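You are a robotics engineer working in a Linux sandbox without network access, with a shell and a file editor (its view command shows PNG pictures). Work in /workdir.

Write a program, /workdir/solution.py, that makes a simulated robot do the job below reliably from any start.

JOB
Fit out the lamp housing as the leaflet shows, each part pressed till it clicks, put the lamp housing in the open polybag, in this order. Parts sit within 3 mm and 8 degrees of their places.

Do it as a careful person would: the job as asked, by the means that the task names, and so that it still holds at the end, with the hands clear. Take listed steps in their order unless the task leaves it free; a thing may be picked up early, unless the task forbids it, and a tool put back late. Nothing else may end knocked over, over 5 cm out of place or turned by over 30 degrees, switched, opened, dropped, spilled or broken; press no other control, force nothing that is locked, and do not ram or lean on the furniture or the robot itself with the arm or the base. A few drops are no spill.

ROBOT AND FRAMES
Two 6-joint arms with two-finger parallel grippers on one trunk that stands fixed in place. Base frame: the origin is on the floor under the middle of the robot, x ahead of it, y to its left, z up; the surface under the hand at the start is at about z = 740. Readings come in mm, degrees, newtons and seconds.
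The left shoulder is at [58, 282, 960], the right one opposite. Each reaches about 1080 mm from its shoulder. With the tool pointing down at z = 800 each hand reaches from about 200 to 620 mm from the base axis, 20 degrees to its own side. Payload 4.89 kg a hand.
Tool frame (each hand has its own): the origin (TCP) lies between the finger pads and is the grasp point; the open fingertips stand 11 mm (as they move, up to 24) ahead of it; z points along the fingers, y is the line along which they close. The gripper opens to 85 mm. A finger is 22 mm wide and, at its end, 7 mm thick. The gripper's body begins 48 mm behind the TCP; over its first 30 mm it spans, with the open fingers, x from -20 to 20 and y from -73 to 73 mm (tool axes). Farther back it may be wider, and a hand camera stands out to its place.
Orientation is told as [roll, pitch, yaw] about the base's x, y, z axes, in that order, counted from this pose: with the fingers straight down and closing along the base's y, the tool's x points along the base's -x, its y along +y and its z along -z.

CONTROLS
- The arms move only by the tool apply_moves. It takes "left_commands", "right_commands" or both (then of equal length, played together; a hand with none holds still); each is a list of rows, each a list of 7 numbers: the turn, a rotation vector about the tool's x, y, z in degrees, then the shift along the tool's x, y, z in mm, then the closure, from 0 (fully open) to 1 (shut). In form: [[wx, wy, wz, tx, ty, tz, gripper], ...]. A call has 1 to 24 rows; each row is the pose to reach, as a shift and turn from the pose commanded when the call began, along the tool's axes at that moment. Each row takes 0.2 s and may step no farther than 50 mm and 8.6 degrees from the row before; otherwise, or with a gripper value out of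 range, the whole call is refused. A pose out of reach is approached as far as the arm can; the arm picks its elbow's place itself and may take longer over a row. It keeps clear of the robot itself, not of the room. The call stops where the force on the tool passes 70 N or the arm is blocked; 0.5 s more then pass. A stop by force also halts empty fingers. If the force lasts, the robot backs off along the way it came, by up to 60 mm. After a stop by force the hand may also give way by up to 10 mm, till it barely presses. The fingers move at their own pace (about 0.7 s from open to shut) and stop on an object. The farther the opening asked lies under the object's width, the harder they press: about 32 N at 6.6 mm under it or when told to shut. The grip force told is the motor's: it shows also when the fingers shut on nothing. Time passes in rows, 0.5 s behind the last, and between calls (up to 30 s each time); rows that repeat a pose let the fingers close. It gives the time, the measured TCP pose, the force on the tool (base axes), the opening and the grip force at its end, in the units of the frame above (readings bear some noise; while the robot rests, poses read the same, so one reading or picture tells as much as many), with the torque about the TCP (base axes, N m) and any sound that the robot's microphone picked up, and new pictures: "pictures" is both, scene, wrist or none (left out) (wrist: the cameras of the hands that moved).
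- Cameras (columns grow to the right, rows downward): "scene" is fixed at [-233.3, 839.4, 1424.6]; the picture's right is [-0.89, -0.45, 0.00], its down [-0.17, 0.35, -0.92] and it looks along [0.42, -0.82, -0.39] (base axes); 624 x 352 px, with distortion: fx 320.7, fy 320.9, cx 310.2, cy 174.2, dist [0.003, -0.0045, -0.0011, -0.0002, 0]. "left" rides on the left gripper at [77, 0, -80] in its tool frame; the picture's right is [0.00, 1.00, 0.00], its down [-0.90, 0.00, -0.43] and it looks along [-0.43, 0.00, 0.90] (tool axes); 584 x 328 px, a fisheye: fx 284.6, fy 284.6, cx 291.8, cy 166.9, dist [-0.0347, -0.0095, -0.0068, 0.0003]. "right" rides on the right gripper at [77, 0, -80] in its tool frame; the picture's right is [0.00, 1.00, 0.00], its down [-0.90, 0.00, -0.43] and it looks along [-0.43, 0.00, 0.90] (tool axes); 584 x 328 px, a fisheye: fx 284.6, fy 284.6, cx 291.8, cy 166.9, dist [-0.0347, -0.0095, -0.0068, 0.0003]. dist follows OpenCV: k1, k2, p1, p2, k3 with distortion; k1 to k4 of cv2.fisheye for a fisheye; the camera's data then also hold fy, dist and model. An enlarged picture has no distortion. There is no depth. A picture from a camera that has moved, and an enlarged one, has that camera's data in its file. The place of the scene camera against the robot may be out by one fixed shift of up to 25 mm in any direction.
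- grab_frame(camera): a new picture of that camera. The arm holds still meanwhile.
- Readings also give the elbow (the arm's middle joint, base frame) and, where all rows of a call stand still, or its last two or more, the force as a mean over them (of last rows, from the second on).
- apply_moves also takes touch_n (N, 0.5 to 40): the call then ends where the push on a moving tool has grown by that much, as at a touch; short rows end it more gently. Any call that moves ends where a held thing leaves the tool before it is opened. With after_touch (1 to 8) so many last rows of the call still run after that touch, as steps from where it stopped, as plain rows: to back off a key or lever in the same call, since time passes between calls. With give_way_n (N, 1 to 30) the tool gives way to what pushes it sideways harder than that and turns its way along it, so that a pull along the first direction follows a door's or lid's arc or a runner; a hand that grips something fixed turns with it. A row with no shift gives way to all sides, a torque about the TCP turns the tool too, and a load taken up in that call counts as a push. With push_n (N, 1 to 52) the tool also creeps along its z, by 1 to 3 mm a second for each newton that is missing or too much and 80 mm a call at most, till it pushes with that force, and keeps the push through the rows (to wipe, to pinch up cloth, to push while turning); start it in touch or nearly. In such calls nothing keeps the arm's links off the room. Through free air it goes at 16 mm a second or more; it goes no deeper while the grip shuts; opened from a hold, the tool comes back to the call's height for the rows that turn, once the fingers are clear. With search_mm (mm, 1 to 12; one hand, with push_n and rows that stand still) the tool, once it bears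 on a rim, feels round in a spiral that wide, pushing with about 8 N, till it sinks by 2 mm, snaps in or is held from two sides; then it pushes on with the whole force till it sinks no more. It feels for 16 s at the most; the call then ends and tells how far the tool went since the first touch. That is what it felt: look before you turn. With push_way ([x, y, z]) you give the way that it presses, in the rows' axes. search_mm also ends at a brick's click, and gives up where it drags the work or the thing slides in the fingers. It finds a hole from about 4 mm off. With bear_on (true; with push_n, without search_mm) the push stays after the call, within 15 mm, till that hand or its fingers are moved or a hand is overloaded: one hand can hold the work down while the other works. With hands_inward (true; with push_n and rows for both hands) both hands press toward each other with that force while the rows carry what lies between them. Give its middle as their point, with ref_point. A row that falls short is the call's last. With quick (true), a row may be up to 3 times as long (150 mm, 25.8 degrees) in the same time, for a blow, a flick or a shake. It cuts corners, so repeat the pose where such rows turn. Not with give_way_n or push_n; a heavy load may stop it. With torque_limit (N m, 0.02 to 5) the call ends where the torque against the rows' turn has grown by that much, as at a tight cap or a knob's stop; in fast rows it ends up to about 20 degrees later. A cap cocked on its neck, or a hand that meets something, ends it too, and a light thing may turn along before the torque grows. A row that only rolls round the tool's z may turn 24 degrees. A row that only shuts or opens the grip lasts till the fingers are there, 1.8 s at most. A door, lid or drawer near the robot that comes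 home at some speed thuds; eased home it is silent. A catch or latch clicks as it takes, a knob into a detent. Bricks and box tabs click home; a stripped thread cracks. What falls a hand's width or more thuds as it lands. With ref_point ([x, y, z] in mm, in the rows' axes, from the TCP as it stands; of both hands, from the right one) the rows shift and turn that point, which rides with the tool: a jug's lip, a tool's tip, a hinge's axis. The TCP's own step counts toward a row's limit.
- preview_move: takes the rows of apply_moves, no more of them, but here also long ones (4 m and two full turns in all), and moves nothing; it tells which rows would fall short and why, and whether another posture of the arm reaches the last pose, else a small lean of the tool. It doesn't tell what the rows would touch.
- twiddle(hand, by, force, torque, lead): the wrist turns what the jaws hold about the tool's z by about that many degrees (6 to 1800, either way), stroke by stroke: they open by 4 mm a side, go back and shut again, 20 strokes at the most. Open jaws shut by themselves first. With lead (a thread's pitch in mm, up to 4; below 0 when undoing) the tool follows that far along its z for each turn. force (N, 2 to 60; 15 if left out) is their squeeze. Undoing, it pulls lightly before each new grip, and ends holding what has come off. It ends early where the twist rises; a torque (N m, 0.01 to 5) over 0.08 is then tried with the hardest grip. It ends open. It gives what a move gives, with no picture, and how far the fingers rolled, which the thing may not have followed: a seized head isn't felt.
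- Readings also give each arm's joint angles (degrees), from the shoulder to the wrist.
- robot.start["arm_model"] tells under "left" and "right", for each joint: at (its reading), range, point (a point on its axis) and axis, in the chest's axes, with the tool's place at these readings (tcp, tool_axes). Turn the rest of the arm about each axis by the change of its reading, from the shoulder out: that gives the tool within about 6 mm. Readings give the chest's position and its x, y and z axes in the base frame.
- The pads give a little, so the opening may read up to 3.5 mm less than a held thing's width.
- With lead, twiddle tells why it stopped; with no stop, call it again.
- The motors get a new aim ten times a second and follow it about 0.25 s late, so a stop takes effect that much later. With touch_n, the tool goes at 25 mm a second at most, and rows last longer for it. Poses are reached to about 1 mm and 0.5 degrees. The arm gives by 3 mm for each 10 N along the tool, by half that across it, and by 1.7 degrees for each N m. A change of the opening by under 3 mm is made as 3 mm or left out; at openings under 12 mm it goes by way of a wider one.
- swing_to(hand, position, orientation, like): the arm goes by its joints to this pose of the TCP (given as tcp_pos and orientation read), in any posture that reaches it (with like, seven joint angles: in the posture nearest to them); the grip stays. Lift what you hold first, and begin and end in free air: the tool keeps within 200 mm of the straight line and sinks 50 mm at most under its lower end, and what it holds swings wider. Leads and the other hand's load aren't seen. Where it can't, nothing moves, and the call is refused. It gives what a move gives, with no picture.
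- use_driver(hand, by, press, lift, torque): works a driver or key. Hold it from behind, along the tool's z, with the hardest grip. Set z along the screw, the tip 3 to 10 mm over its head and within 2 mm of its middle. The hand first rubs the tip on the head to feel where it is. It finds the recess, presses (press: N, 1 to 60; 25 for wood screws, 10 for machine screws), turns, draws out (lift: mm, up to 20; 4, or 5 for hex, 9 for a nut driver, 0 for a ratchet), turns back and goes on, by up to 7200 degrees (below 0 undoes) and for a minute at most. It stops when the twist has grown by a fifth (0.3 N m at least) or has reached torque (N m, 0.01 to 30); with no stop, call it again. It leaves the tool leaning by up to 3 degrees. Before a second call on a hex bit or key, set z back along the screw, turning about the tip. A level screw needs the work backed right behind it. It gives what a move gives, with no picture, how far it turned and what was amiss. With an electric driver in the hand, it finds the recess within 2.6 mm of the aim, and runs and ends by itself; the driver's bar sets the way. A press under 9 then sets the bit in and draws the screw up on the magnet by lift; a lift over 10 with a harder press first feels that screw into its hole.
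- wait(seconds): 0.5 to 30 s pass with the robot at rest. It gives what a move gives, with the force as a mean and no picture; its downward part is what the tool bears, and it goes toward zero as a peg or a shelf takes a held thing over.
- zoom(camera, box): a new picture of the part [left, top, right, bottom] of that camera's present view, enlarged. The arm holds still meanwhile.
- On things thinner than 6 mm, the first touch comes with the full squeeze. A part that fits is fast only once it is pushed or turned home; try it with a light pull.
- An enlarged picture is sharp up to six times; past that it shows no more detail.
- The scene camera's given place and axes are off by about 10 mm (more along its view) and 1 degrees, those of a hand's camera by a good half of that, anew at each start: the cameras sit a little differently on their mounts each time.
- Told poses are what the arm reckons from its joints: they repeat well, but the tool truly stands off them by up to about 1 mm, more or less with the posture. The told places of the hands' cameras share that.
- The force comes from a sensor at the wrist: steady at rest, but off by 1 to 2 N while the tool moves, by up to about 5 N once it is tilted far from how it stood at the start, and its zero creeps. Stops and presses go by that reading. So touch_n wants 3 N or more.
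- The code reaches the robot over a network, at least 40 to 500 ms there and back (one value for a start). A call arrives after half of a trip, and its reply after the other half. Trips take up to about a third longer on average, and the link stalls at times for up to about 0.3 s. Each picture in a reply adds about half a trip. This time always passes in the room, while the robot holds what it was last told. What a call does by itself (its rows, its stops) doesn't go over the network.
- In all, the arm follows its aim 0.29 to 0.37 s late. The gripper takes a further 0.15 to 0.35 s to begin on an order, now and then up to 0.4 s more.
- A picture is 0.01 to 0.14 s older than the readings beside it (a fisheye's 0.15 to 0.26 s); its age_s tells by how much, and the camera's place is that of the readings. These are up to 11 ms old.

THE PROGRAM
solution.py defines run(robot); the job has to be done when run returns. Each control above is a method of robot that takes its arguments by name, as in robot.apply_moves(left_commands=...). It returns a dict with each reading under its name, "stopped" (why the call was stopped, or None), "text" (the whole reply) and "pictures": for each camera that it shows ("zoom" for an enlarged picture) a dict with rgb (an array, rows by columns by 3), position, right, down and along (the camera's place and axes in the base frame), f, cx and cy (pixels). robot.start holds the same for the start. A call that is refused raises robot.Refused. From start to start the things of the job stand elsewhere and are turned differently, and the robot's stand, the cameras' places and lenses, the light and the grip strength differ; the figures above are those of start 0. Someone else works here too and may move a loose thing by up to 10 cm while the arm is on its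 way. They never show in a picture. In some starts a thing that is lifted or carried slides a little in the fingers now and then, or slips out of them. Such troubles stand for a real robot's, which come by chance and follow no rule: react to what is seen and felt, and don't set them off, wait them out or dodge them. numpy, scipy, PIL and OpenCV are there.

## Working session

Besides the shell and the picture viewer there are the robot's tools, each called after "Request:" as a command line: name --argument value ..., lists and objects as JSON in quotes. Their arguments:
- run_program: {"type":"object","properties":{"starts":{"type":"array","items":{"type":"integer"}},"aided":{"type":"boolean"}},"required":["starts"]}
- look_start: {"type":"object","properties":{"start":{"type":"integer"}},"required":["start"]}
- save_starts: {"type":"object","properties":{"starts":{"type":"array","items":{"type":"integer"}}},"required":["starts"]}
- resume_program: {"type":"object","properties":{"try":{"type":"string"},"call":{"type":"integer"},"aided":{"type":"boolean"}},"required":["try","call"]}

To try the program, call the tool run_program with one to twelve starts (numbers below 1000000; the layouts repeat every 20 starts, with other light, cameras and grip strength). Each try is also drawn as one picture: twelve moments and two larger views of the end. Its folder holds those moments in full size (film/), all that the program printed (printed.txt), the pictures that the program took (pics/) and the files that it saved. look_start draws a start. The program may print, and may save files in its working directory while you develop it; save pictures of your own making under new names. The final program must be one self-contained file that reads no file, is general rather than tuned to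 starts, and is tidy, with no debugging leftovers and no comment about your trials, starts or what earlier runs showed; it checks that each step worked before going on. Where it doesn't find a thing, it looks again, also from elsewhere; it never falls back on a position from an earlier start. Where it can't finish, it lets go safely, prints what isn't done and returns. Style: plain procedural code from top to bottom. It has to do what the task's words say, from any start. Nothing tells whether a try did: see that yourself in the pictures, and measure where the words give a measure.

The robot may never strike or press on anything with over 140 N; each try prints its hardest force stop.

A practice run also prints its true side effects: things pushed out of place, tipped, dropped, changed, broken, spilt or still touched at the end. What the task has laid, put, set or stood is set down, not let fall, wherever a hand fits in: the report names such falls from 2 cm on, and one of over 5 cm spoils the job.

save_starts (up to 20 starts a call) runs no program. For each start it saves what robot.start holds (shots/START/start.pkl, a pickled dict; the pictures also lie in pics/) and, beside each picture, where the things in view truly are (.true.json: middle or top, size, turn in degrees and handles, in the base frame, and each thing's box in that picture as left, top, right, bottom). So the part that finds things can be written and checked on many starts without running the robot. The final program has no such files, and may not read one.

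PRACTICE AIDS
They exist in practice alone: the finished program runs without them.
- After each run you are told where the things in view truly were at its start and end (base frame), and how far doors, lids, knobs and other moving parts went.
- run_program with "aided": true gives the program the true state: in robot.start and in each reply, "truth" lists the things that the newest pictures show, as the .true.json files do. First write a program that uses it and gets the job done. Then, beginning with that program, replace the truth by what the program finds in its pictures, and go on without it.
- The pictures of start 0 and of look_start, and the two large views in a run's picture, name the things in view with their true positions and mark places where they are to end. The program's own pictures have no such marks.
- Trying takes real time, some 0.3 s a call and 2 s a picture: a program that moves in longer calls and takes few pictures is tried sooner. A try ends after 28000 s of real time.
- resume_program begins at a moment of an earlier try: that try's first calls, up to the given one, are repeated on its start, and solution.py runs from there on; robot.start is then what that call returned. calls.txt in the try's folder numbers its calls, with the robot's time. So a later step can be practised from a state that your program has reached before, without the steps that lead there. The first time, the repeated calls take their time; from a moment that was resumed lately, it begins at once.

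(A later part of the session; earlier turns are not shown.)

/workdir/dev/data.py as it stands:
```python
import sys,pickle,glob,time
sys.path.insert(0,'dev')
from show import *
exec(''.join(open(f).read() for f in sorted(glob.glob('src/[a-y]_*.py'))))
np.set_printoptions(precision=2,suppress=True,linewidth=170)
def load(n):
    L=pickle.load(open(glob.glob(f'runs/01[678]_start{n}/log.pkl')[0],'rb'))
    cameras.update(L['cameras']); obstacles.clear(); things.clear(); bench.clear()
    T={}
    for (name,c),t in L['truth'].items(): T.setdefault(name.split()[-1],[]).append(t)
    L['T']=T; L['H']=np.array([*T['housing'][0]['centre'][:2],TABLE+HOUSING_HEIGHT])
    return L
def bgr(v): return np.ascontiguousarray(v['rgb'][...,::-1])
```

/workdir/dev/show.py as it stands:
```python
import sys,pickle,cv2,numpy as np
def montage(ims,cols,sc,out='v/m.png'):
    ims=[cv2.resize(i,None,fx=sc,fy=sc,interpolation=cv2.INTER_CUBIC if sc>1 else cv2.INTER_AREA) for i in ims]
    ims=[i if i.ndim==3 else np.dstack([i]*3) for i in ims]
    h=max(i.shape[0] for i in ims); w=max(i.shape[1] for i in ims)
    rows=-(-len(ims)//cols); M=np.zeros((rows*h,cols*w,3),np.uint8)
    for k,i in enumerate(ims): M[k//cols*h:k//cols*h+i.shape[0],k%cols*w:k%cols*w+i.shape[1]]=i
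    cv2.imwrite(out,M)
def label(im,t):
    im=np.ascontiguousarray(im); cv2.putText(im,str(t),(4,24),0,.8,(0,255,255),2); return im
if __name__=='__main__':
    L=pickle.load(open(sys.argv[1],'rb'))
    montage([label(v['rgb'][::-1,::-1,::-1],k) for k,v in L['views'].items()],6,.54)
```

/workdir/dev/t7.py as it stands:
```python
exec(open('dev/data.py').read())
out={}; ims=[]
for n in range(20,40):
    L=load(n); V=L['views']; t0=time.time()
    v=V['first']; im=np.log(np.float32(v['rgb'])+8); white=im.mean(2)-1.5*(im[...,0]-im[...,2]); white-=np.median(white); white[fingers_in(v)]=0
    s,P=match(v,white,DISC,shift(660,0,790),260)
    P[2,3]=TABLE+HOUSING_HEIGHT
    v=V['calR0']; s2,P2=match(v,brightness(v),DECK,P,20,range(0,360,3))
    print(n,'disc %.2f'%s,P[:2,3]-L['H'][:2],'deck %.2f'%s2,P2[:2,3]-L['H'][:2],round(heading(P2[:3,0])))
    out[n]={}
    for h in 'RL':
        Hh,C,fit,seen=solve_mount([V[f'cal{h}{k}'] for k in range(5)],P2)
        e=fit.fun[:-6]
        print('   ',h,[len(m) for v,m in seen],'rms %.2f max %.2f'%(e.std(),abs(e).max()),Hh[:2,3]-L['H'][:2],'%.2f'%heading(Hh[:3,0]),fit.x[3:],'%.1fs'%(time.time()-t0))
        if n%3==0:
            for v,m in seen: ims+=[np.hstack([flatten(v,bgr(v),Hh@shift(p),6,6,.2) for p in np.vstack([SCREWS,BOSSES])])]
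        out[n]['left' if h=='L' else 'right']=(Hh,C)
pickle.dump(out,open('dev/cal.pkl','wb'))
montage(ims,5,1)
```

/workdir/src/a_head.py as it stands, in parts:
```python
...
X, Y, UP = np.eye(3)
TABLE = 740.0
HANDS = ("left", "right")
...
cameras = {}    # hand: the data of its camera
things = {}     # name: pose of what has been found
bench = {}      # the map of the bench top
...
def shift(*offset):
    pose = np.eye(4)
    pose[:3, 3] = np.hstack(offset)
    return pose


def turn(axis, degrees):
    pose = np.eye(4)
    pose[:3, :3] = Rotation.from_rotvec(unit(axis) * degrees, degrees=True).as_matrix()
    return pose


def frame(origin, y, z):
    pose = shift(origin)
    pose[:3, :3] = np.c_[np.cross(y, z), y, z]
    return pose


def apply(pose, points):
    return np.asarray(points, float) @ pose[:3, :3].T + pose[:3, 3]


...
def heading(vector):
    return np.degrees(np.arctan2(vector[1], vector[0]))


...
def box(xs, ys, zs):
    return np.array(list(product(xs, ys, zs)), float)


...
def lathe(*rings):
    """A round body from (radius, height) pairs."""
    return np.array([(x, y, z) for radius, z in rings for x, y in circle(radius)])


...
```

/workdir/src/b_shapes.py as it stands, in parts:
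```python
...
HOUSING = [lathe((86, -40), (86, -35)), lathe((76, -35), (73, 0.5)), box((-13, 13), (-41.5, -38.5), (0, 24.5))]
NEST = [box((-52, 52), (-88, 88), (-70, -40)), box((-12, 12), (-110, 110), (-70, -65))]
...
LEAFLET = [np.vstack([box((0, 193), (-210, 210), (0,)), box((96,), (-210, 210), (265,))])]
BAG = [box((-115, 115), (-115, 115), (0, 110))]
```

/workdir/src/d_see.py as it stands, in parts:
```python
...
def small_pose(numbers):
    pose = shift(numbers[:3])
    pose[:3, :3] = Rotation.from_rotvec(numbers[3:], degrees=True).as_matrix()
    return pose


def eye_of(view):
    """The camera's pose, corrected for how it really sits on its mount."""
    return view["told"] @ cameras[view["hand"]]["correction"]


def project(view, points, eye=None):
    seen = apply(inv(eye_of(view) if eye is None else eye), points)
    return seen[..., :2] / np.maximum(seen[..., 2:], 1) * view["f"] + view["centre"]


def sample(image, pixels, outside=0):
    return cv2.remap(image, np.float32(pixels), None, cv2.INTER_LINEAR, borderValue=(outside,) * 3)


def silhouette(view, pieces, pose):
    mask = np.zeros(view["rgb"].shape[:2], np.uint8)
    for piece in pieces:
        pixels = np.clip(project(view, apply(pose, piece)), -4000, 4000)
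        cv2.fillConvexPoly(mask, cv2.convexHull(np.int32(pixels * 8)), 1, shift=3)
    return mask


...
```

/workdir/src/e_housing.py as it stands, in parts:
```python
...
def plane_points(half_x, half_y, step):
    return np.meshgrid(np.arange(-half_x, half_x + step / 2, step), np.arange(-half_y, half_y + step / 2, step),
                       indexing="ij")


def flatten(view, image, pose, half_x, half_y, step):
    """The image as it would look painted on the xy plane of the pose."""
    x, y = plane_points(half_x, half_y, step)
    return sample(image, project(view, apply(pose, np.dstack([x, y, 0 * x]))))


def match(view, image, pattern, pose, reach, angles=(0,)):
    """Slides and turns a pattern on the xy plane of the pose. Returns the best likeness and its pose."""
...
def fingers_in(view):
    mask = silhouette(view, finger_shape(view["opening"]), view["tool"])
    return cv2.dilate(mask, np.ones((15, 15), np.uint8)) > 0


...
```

View /workdir/v/m.png

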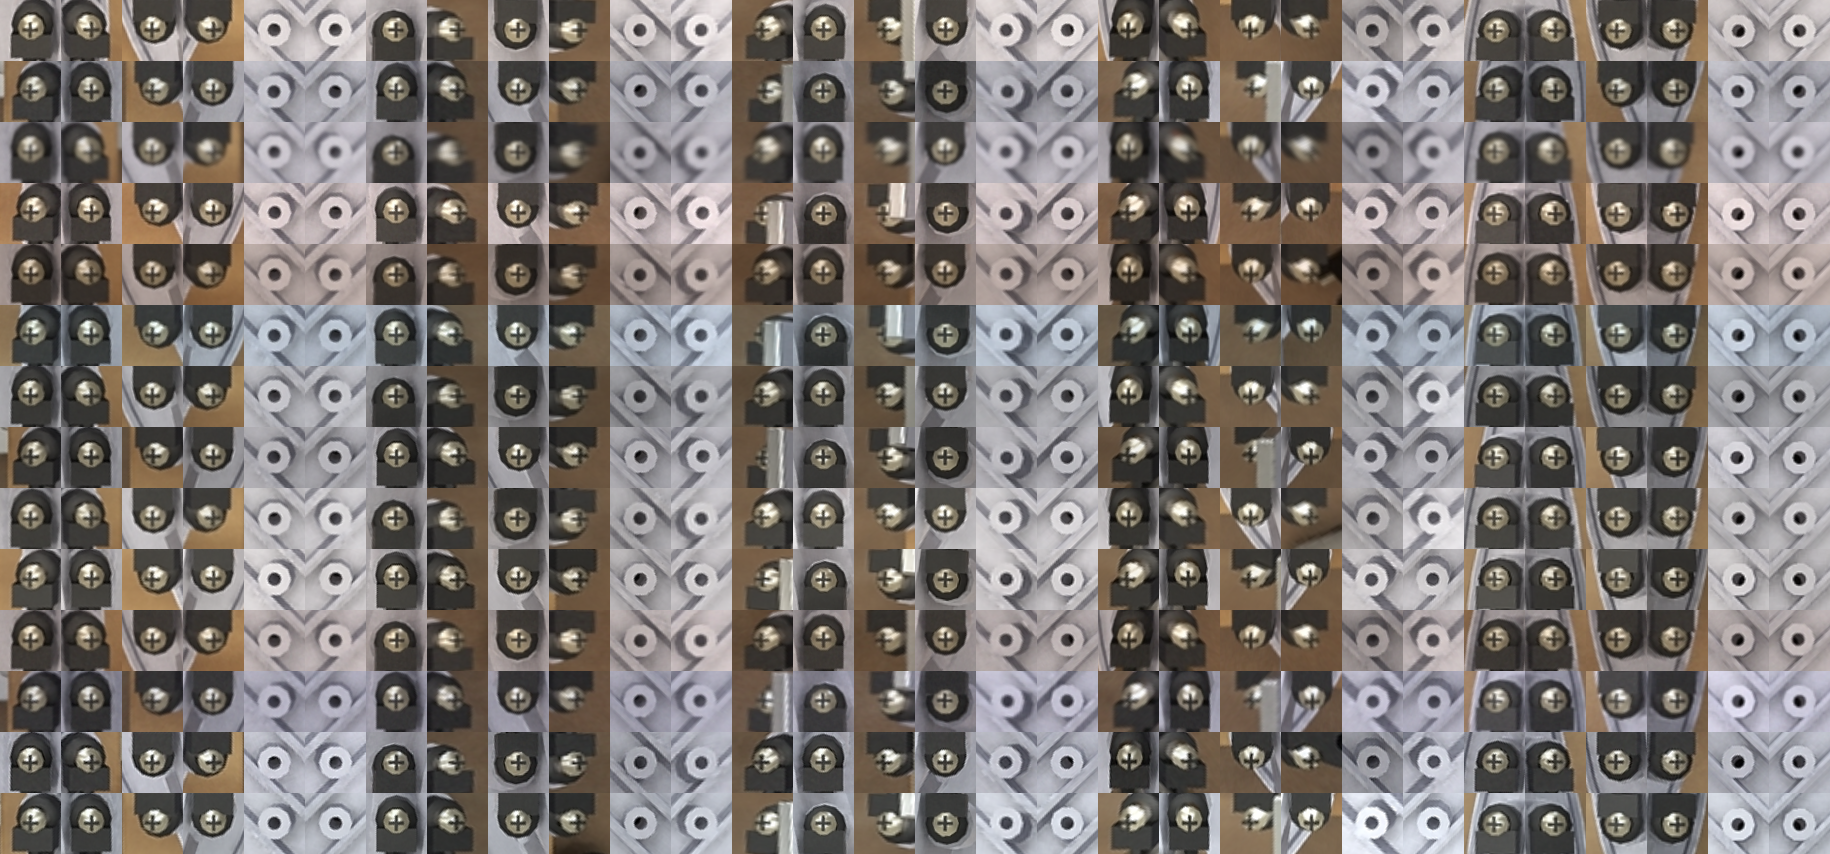

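```bash
cd /workdir && python3 - <<'E'
s=open('dev/data.py').read()
s=s.replace("    return L\n","    C=pickle.load(open('dev/cal.pkl','rb'))[n]\n    for h in HANDS: cameras[h]['correction']=C[h][1]\n    things['housing']=C['left'][0]\n    return L\n")
open('dev/data.py','w').write(s)
s=open('dev/t7.py').read()
s=s.replace("t0=time.time()","t0=time.time()\n    for h in HANDS: cameras[h]['correction']=np.eye(4)")
open('dev/t7.py','w').write(s)
E
python3 - <<'E'
exec(open('dev/data.py').read())
ims=[]
for n in (20,24,30,33,35,38):
    L=load(n); V=L['views']
    for k in ['tileR0','tileL0','tileL2','rack0']:
        v=V[k]; im=np.log(cv2.GaussianBlur(np.float32(v['rgb']),(0,0),1)+8)
        w=im[...,0]-im[...,2]; g=im[...,1]-(im[...,0]+im[...,2])/2
        ims+=[label(np.uint8(np.clip((w+.2)*200,0,255)),f'{n} {np.median(w):.2f}'),label(np.uint8(np.clip((g-np.median(g))*800+128,0,255)),f'{np.median(g):.2f}')]
montage(ims,8,.41)
E
```

```text
(no output)
```

View /workdir/v/m.png

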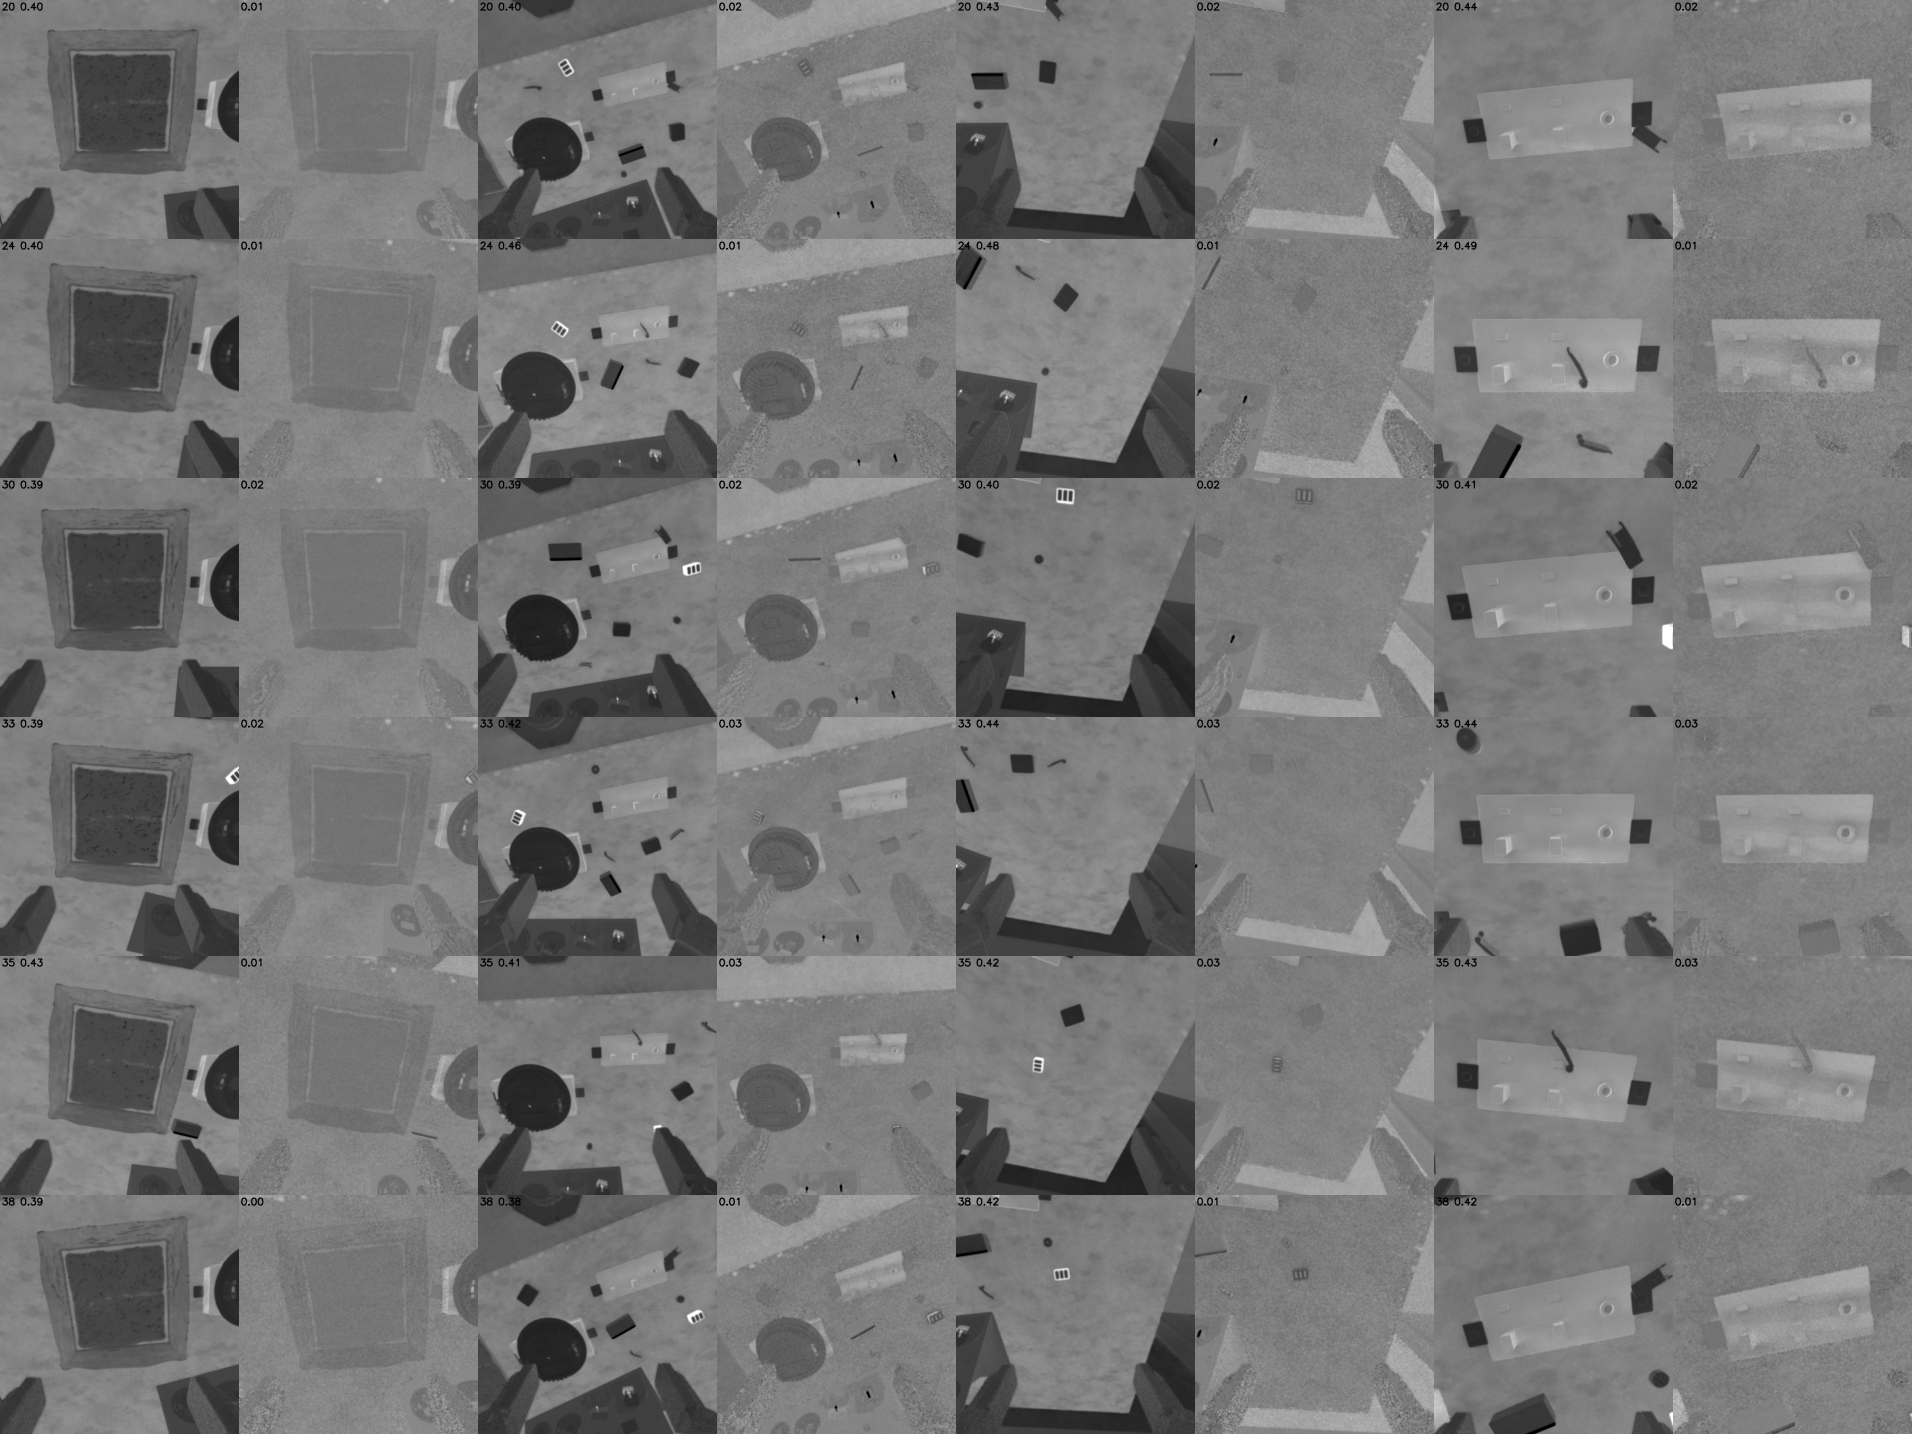

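```bash
cd /workdir && cat > dev/t8.py <<'E'
exec(open('dev/data.py').read())
def grid(v,P,hx,hy,step,gs=10):
    im=flatten(v,bgr(v),P,hx,hy,step)[::-1,::-1].copy(); o=im.copy()
    for k in range(-int(hy//gs),int(hy//gs)+1):
        x=int(round((hy-k*gs)/step)); cv2.line(o,(x,0),(x,im.shape[0]),(0,0,255) if k==0 else (0,255,0),1); cv2.putText(im,str(k*gs),(x-8,10),0,.35,(255,255,0))
    for k in range(-int(hx//gs),int(hx//gs)+1):
        y=int(round((hx-k*gs)/step)); cv2.line(o,(0,y),(im.shape[1],y),(0,0,255) if k==0 else (0,255,0),1); cv2.putText(im,str(k*gs),(0,y+4),0,.35,(255,255,0))
    return cv2.addWeighted(im,.8,o,.2,0)
if __name__=='__main__':
    L=load(28); V=L['views']; H=things['housing'][:3,3]; O=np.array([H[0]-100,H[1]+240,740])
    ims=[grid(V[k],shift(O+[0,0,8]),45,110,.24) for k in ('rack0','rack1','rack2')]
    ims+=[grid(V['rack1'],shift(O+[x,0,0])@turn(Y,-90),45,110,.24) for x in (10,-32,-17)]
    montage(ims,2,1)
E
python3 dev/t8.py
```

```text
(no output)
```

View /workdir/v/m.png

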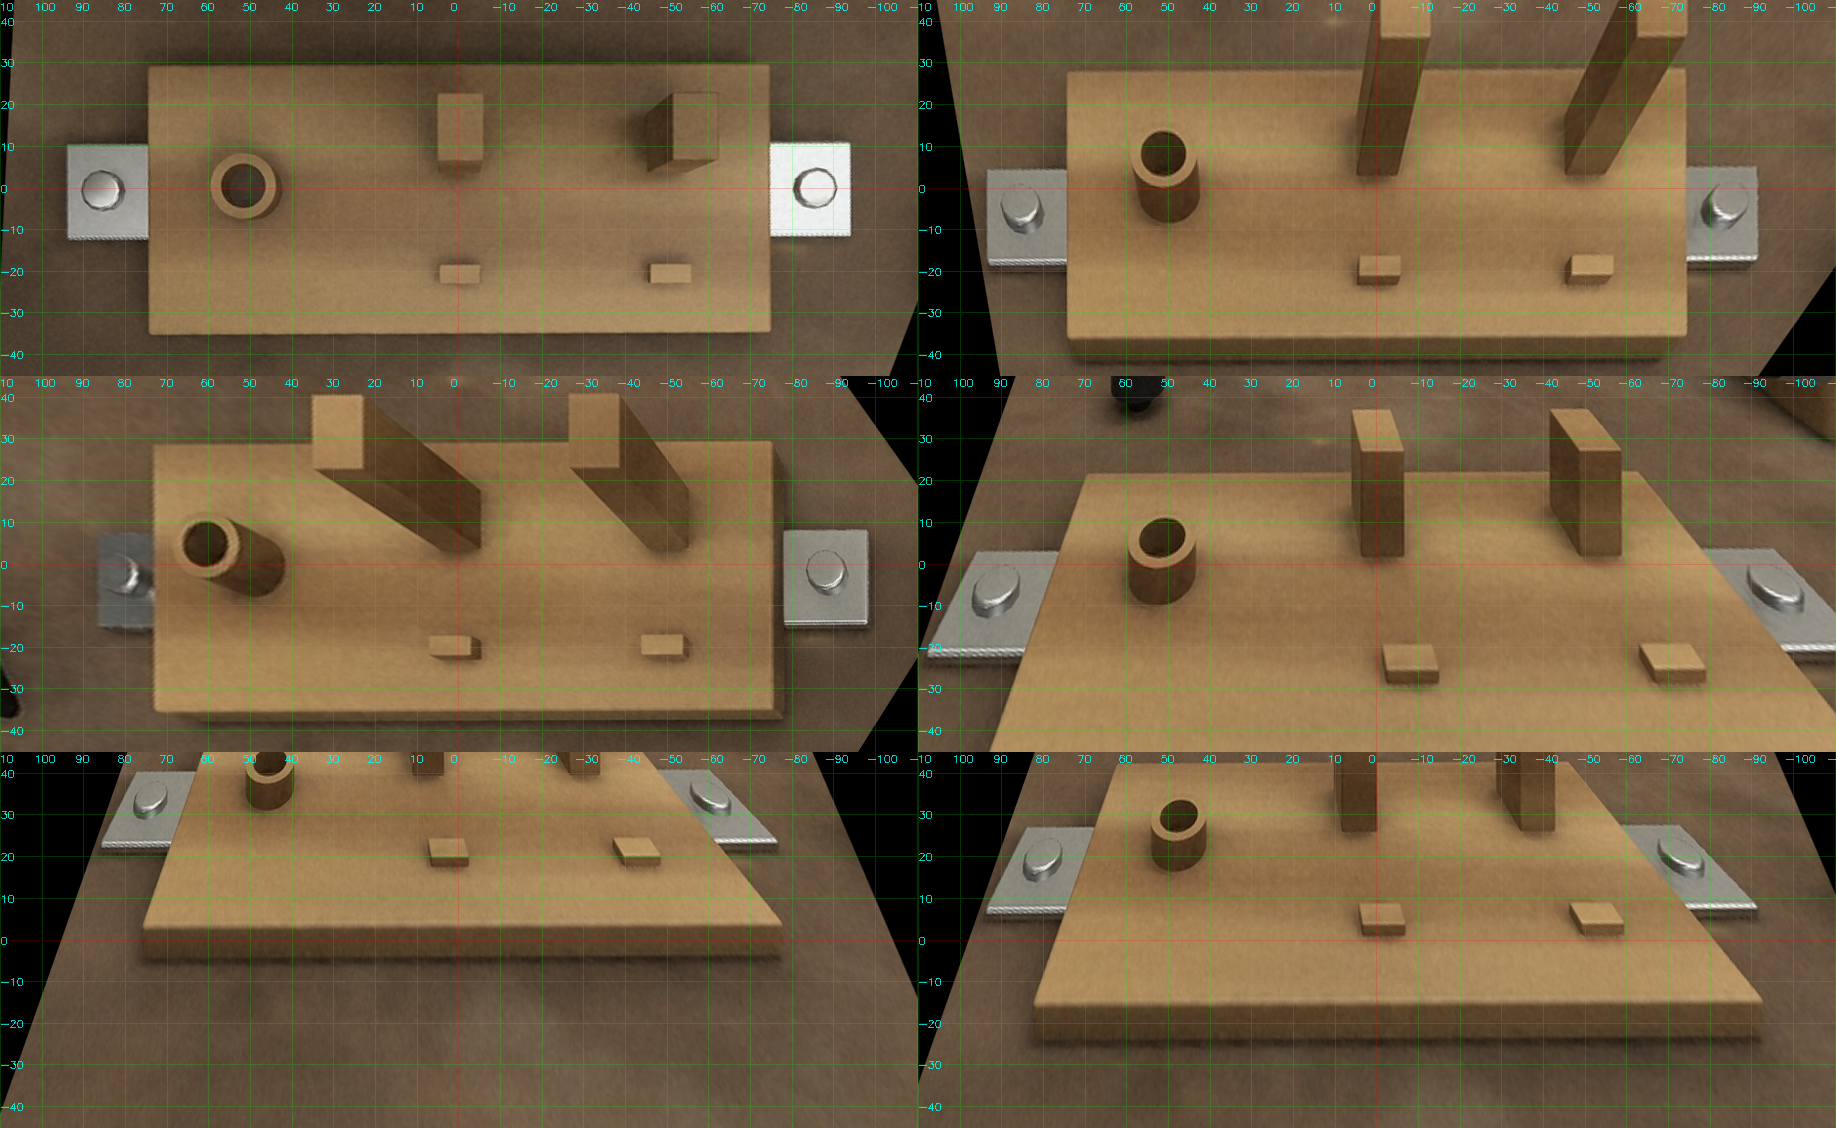

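```bash
cd /workdir && python3 - <<'E'
s=open('src/b_shapes.py').read()
s=s.replace('''BAG = [box((-115, 115), (-115, 115), (0, 110))]
''','''BAG = [box((-115, 115), (-115, 115), (0, 110))]
BOARD = [box((-32, 32), (-75, 75), (0, 7.8))]
STEEL_TABS = [box((-9, 14), (side * 75, side * 97), (0, 2)) for side in (-1, 1)]
RACK = (BOARD + STEEL_TABS + [lathe((5, 0), (5, 5)) + (2.5, y, 0) for y in (-87, 87)]
        + [box(xs, (y - 5, y + 5), (0, top)) for xs, top in (((7, 22), 34), ((-20, -15.5), 10)) for y in (-50, 0)]
        + [lathe((8, 0), (8, 17)) + (3, 50, 0)])
''')
open('src/b_shapes.py','w').write(s)
E
cat > src/f_fit.py <<'E'
# ---------------------------------------------------------------- colours and outlines

def log_colours(view):
    colours = np.log(cv2.GaussianBlur(np.float32(view["rgb"]), (0, 0), 1) + 8)
    red, green, blue = colours.transpose(2, 0, 1)
    return np.dstack([blue - red, green - (red + blue) / 2, colours.mean(2)])


def tones(view):
    """How much cooler, greener and lighter than the bench top each pixel is."""
    if "tones" not in view:
        colours, hue = log_colours(view), cameras[view["hand"]]["bench hue"]
        wood = abs(colours[..., 0] - hue[0]) < 0.08
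        view["tones"] = colours - np.float32([*hue, np.median(colours[wood if wood.mean() > 0.02 else ..., 2])])
    return view["tones"]


def ramp(values, low, high):
    return np.clip((values - low) / (high - low), 0, 1)


def looks_like(kind, colours):
    """From 0 to 1 for each pixel: whether it has a colour of this kind of thing."""
    cool, _, light = colours.transpose(2, 0, 1)
    if kind == "bag":
        return ramp(cool, 0.02, 0.14)
    if kind == "rack":
        return ramp(cool, -0.02, -0.18) * ramp(cool, -0.6, -0.45)
    if kind == "block":
        return np.maximum(ramp(cool, -0.3, -0.8), ramp(cool, 0.08, 0.26))
    if kind in ("driver", "leaflet"):
        return ramp(cool, 0.06, 0.26)
    darkest = np.maximum(ramp(cool, 0.06, 0.24), ramp(light, -0.9, -1.2) * ramp(cool, -0.05, 0.05))
    return darkest * (ramp(light, 0.6, 0.4) if kind == "cover" else ramp(light, 0.3, 0.1))


def marked(view, kind):
    """The view with its likeness to a kind of thing; what the fingers hide is unknown."""
    return dict(view, like=np.where(fingers_in(view), np.float32(np.nan), np.float32(looks_like(kind, tones(view)))))


def outline(view, pieces, pose, count=130):
    """Points of the thing that lie on its outline in the view, with the outward normals in the picture."""
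    starts, ends = [], []
    for piece in pieces:
        points = apply(pose, piece)
        hull = cv2.convexHull(np.float32(project(view, points)), returnPoints=False).ravel()
        starts.append(points[hull])
        ends.append(points[np.roll(hull, -1)])
    starts, ends = np.vstack(starts), np.vstack(ends)
    edges = project(view, ends) - project(view, starts)
    lengths = norm(edges, axis=1) + 1e-9
    steps = np.linspace(0, lengths.sum(), int(count * len(pieces) ** 0.5), endpoint=False)
    edge = np.searchsorted(np.cumsum(lengths), steps)
    points = ends[edge] + (starts - ends)[edge] * ((np.cumsum(lengths)[edge] - steps) / lengths[edge])[:, None]
    normals = edges[edge, ::-1] * [1, -1] / lengths[edge, None]
    outer = sample(silhouette(view, pieces, pose), [project(view, points) + 2 * normals])[0] == 0
    return points[outer], normals[outer]


def fit_outline(views, pieces, pose, reaches, free=np.eye(6)):
    """Moves the pose till the outline lies on the edges seen; each row of free is a shift and turn it may make."""
    size = norm(np.ptp(np.vstack(pieces), axis=0)) / 3
    for reach in reaches:
        slopes, gaps, weights = [], [], []
        offsets, middle = np.linspace(-1.5, 1.5, 31) * reach, pose[:3, 3]
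        for view in views:
            points, normals = outline(view, pieces, pose)
            pixels, scale = project(view, points), view["f"] / norm(middle - view["told"][:3, 3])
            lines = sample(view["like"], pixels[:, None] + normals[:, None] * offsets[:, None] * scale, np.nan)
            drop = np.nan_to_num(sum(lines[:, 5 - k:26 - k] - lines[:, 5 + k:26 + k] for k in range(1, 6))) / 5
            drop = np.maximum(drop, 0) * np.exp(-0.7 * (offsets[5:26] / reach) ** 2)
            peak = np.where(drop > 0.7 * drop.max(1, keepdims=True), drop, 0)
            nudges = [*np.eye(3), *(np.cross(axis, points - middle) / size for axis in np.eye(3))]
            slopes.append(np.stack([((project(view, points + nudge / 10) - pixels) * normals).sum(1) * 10 / scale
                                    for nudge in nudges], 1))
            gaps.append(peak @ offsets[5:26] / (peak.sum(1) + 1e-9))
            weights.append(drop.max(1))
        slopes, gaps, weights = np.vstack(slopes) @ free.T, np.concatenate(gaps), np.concatenate(weights)
        step = np.zeros(len(free))
        for _ in range(3):
            weighted = slopes.T * weights / (1 + ((gaps - slopes @ step) / (0.4 * reach)) ** 2)
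            step = np.linalg.solve(weighted @ slopes + 0.5 * np.eye(len(free)), weighted @ gaps)
        step = step @ free
        pose = shift(middle) @ small_pose(np.r_[step[:3], np.degrees(step[3:] / size)]) @ shift(-middle) @ pose
    return pose


def agreement(views, pieces, pose):
    """The overlap of the thing's silhouette with what is seen in and just around it, from 0 to 1."""
    both = either = 0
    for view in views:
        mask = silhouette(view, pieces, pose)
        rim = int(8 * view["f"] / norm(pose[:3, 3] - view["told"][:3, 3]))
        seen = (view["like"] > 0.5) & (cv2.dilate(mask, np.ones((rim, rim), np.uint8)) > 0)
        both += (seen & (mask > 0)).sum()
        either += ((seen | (mask > 0)) & ~np.isnan(view["like"])).sum()
    return both / max(either, 1)


E
cat > src/g_bench.py <<'E'
# ---------------------------------------------------------------- the map of the bench

MAP_HALF = np.array([400, 620])
SLIDING = np.eye(6)[[0, 1, 5]]
RACK_TOP = (46, 108, 1, lambda x, y: ((abs(x) < 32) & (abs(y) < 75)) - 1.5 * ((abs(x - 2.5) < 11) & (abs(abs(y) - 86) < 11)))
BAG_RIM = (140, 140, 2, lambda x, y: np.maximum(abs(x), abs(y)) < 115)
LEAFLET_EDGE = (36, 250, 2, lambda x, y: (x > 0) & (abs(y) < 210))


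def map_view(image):
    """An image of the map's size as a view from far above, one pixel to the millimetre."""
    eye = frame(bench["middle"][:3, 3] + 1e6 * UP, X, -UP)
    return {"hand": None, "rgb": image, "told": eye, "f": 1e6, "centre": MAP_HALF[::-1]}


def map_points():
    x, y = plane_points(*MAP_HALF, 1)
    return apply(bench["middle"], np.dstack([x, y, 0 * x]))


def draw_map(views):
    """Paints the views into the map: each place from its steepest view, and newer views over older ones."""
    points = map_points()
    bench["quality"] *= 0.5
    for view in views:
        hidden = np.uint8(fingers_in(view))
        for name, pieces in (("housing", HOUSING + NEST), ("leaflet", LEAFLET), ("bag", BAG)):
            if name in things:
                hidden |= cv2.dilate(silhouette(view, pieces, things[name]), np.ones((7, 7), np.uint8))
        pixels, rays = project(view, points), view["told"][:3, 3] - points
        quality = (sample(np.float32(hidden), pixels, 1) == 0) * (rays[..., 2] / norm(rays, axis=2)) ** 3
        better = quality > bench["quality"]
        bench["tones"][better], bench["quality"][better] = sample(tones(view), pixels)[better], quality[better]


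def new_map(views):
    shape = tuple(2 * MAP_HALF + 1)
    bench.update(middle=shift(things["housing"][:2, 3] + (60, 100), TABLE + 7),
                 tones=np.zeros((*shape, 3), np.float32), quality=np.zeros(shape, np.float32))
    draw_map(views)


def find_leaflet(views):
    cool, _, light = bench["tones"].transpose(2, 0, 1)
    paper = np.float32(ramp(cool, 0.1, 0.25) * ramp(light, 0.1, 0.4))
    guess = shift(things["housing"][:2, 3] + (200, 60), TABLE)
    likeness, pose = match(map_view(paper), paper, LEAFLET_EDGE, guess, 160, range(-30, 31, 3))
    return likeness, fit_outline([marked(view, "leaflet") for view in views], LEAFLET, pose, (12, 8, 5, 3), SLIDING)


def find_bag(view):
    view = marked(view, "bag")
    guess = shift(view["told"][:2, 3], TABLE + 110)
    likeness, pose = match(view, np.nan_to_num(view["like"]), BAG_RIM, guess, 130, range(-45, 45, 5))
    return likeness, fit_outline([view], BAG, shift(0, 0, -110) @ pose, (10, 6, 4), SLIDING)


def find_rack(views):
    warm = np.clip(-bench["tones"][..., 0], -0.3, 0.25)
    likeness, pose = match(map_view(warm), warm, RACK_TOP, shift(things["housing"][:2, 3] + (0, 200), TABLE), 260,
                           range(-90, 90, 6))
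    return likeness, fit_outline([marked(view, "rack") for view in views], BOARD, pose, (5, 3, 2, 2), SLIDING)


E
python3 - <<'E'
s=open('src/d_see.py').read()
s=s.replace('''    return view["told"] @ cameras[view["hand"]]["correction"]
''','''    return view["told"] @ cameras[view["hand"]]["correction"] if view["hand"] else view["told"]
''')
open('src/d_see.py','w').write(s)
E
cat > dev/t9.py <<'E'
exec(open('dev/data.py').read())
def hues(V):
    for h,c in (('left','L'),('right','R')):
        col=np.vstack([log_colours(v)[::4,::4].reshape(-1,3) for k,v in V.items() if k.startswith('tile'+c)])
        col=col[col[:,0]<np.percentile(col[:,0],55)]
        cameras[h]['bench hue']=np.median(col[:,:2],0)
def tiles(V): return [v for k,v in V.items() if k.startswith('tile')]
def prep(n,verbose=False):
    L=load(n); V=L['views']; hues(V); t0=time.time(); H=things['housing'][:3,3]
    new_map(tiles(V))
    s1,lf=find_leaflet(tiles(V)); things['leaflet']=lf
    s2,bag=find_bag(V['tileR0']); things['bag']=bag
    new_map(tiles(V))
    s3,rack=find_rack(tiles(V)); things['rack']=rack
    if verbose: print(n,cameras['left']['bench hue'],cameras['right']['bench hue'],'leaflet %.2f'%s1,apply(lf,[96.5,0,0])[:2],'%.0f'%(heading(lf[:3,0])-90),'bag %.2f'%s2,bag[:2,3]-H[:2],'%.0f'%heading(bag[:3,0]),'rack %.2f'%s3,rack[:2,3]-H[:2],'%.1f'%heading(rack[:3,0]),'%.1fs'%(time.time()-t0))
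    return L
if __name__=='__main__':
    ims=[]
    for n in range(20,40):
        prep(n,True)
        t=bench['tones']
        im=np.uint8(np.clip(np.dstack([t[...,2]+t[...,0]/2,t[...,2]+2*t[...,1],t[...,2]-t[...,0]/2])*130+110,0,255)*(bench['quality']>0)[...,None])
        if n%2==0: ims.append(label(im[::-1,::-1],n))
    montage(ims[:9],3,.5)
E
python3 dev/t9.py
```

```text
20 [-0.45  0.02] [-0.43  0.01] leaflet 0.93 [1009.16   40.64] -82 bag 0.84 [   3.73 -290.03] 0 rack 1.00 [300.42 116.81] -73.3 4.0s
21 [-0.41  0.02] [-0.48  0.02] leaflet 0.92 [1098.94   -9.87] -94 bag 0.84 [   3.79 -286.29] -0 rack 0.88 [-102.21  240.57] -0.4 2.9s
22 [-0.41 -0.  ] [-0.39  0.01] leaflet 0.93 [886.23 207.24] -105 bag 0.84 [   3.2 -293. ] 0 rack 1.00 [257.  39.] -90.0 2.9s
23 [-0.48  0.03] [-0.46  0.02] leaflet 0.92 [978.52 100.09] -81 bag 0.85 [  -0.68 -287.63] -1 rack 1.00 [276.03  61.07] -84.0 2.8s
24 [-0.5   0.01] [-0.43  0.01] leaflet 1.00 [930.7  122.99] -95 bag 0.85 [   1.05 -289.07] -1 rack 1.00 [242.5  155.49] -89.5 2.9s
25 [-0.46  0.01] [-0.3   0.02] leaflet 1.00 [779.32 271.04] -111 bag 0.75 [  -1.34 -292.17] 0 rack 1.00 [258.84 236.  ] -90.0 3.0s
26 [-0.42  0.01] [-0.36  0.01] leaflet 1.00 [939.26  -4.24] -111 bag 0.83 [   6.18 -287.19] -0 rack 1.00 [244.32  14.41] -90.2 2.9s
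27 [-0.33  0.04] [-0.56  0.01] leaflet 1.00 [872.55 163.81] -103 bag 0.85 [   2.16 -287.93] -1 rack 1.00 [214.75 248.33] -91.9 2.8s
28 [-0.45  0.03] [-0.49  0.01] leaflet 1.00 [780.92 117.5 ] -76 bag 0.84 [  -0.87 -287.84] -0 rack 1.00 [199.83 319.62] -90.6 3.3s
29 [-0.44  0.02] [-0.41  0.02] leaflet 1.00 [932.46  97.18] -111 bag 0.85 [   0.16 -289.53] -1 rack 1.00 [242.09  17.09] -88.5 2.9s
30 [-0.43  0.02] [-0.42  0.03] leaflet 1.00 [910.44 143.29] -108 bag 0.84 [   5.28 -289.61] 1 rack 1.00 [258.43 284.91] -90.0 2.8s
31 [-0.45  0.02] [-0.47  0.02] leaflet 0.92 [948.39 191.75] -92 bag 0.84 [   4.05 -286.77] -1 rack 1.00 [260.  11.] -90.0 3.0s
32 [-0.41  0.01] [-0.47  0.  ] leaflet 1.00 [782.07 130.15] -91 bag 0.85 [  -2.53 -290.23] 0 rack 1.00 [231.94 144.54] -89.1 2.8s
33 [-0.46  0.03] [-0.44  0.03] leaflet 0.93 [929.92  31.39] -101 bag 0.83 [  -1.16 -287.64] -1 rack 0.85 [-101.92  239.73] -0.3 3.1s
34 [-0.4  0. ] [-0.44  0.02] leaflet 1.00 [867.96 -30.97] -117 bag 0.84 [   3.08 -286.44] -1 rack 1.00 [232.21  86.11] -89.6 3.4s
35 [-0.45  0.03] [-0.47  0.02] leaflet 1.00 [979.25 279.86] -96 bag 0.83 [   2.17 -294.57] 0 rack 1.00 [267.88  28.97] -84.3 3.3s
36 [-0.37 -0.01] [-0.5   0.01] leaflet 1.00 [850.17  62.11] -107 bag 0.84 [   0.54 -287.86] -1 rack 1.00 [243.47 231.77] -91.3 3.3s
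37 [-0.42  0.02] [-0.45 -0.01] leaflet 1.00 [851.87 -17.46] -114 bag 0.84 [   5.96 -285.97] -1 rack 1.00 [268.99 116.2 ] -83.9 3.2s
38 [-0.44  0.01] [-0.43  0.01] leaflet 1.00 [845.83  64.39] -94 bag 0.84 [   4.37 -286.37] -1 rack 1.00 [214.9  255.67] -90.8 3.8s
39 [-0.38  0.03] [-0.39  0.02] leaflet 0.90 [957.    63.93] -76 bag 0.84 [  -0.1  -286.45] -1 rack 1.00 [292.71 105.03] -69.4 3.0s
```

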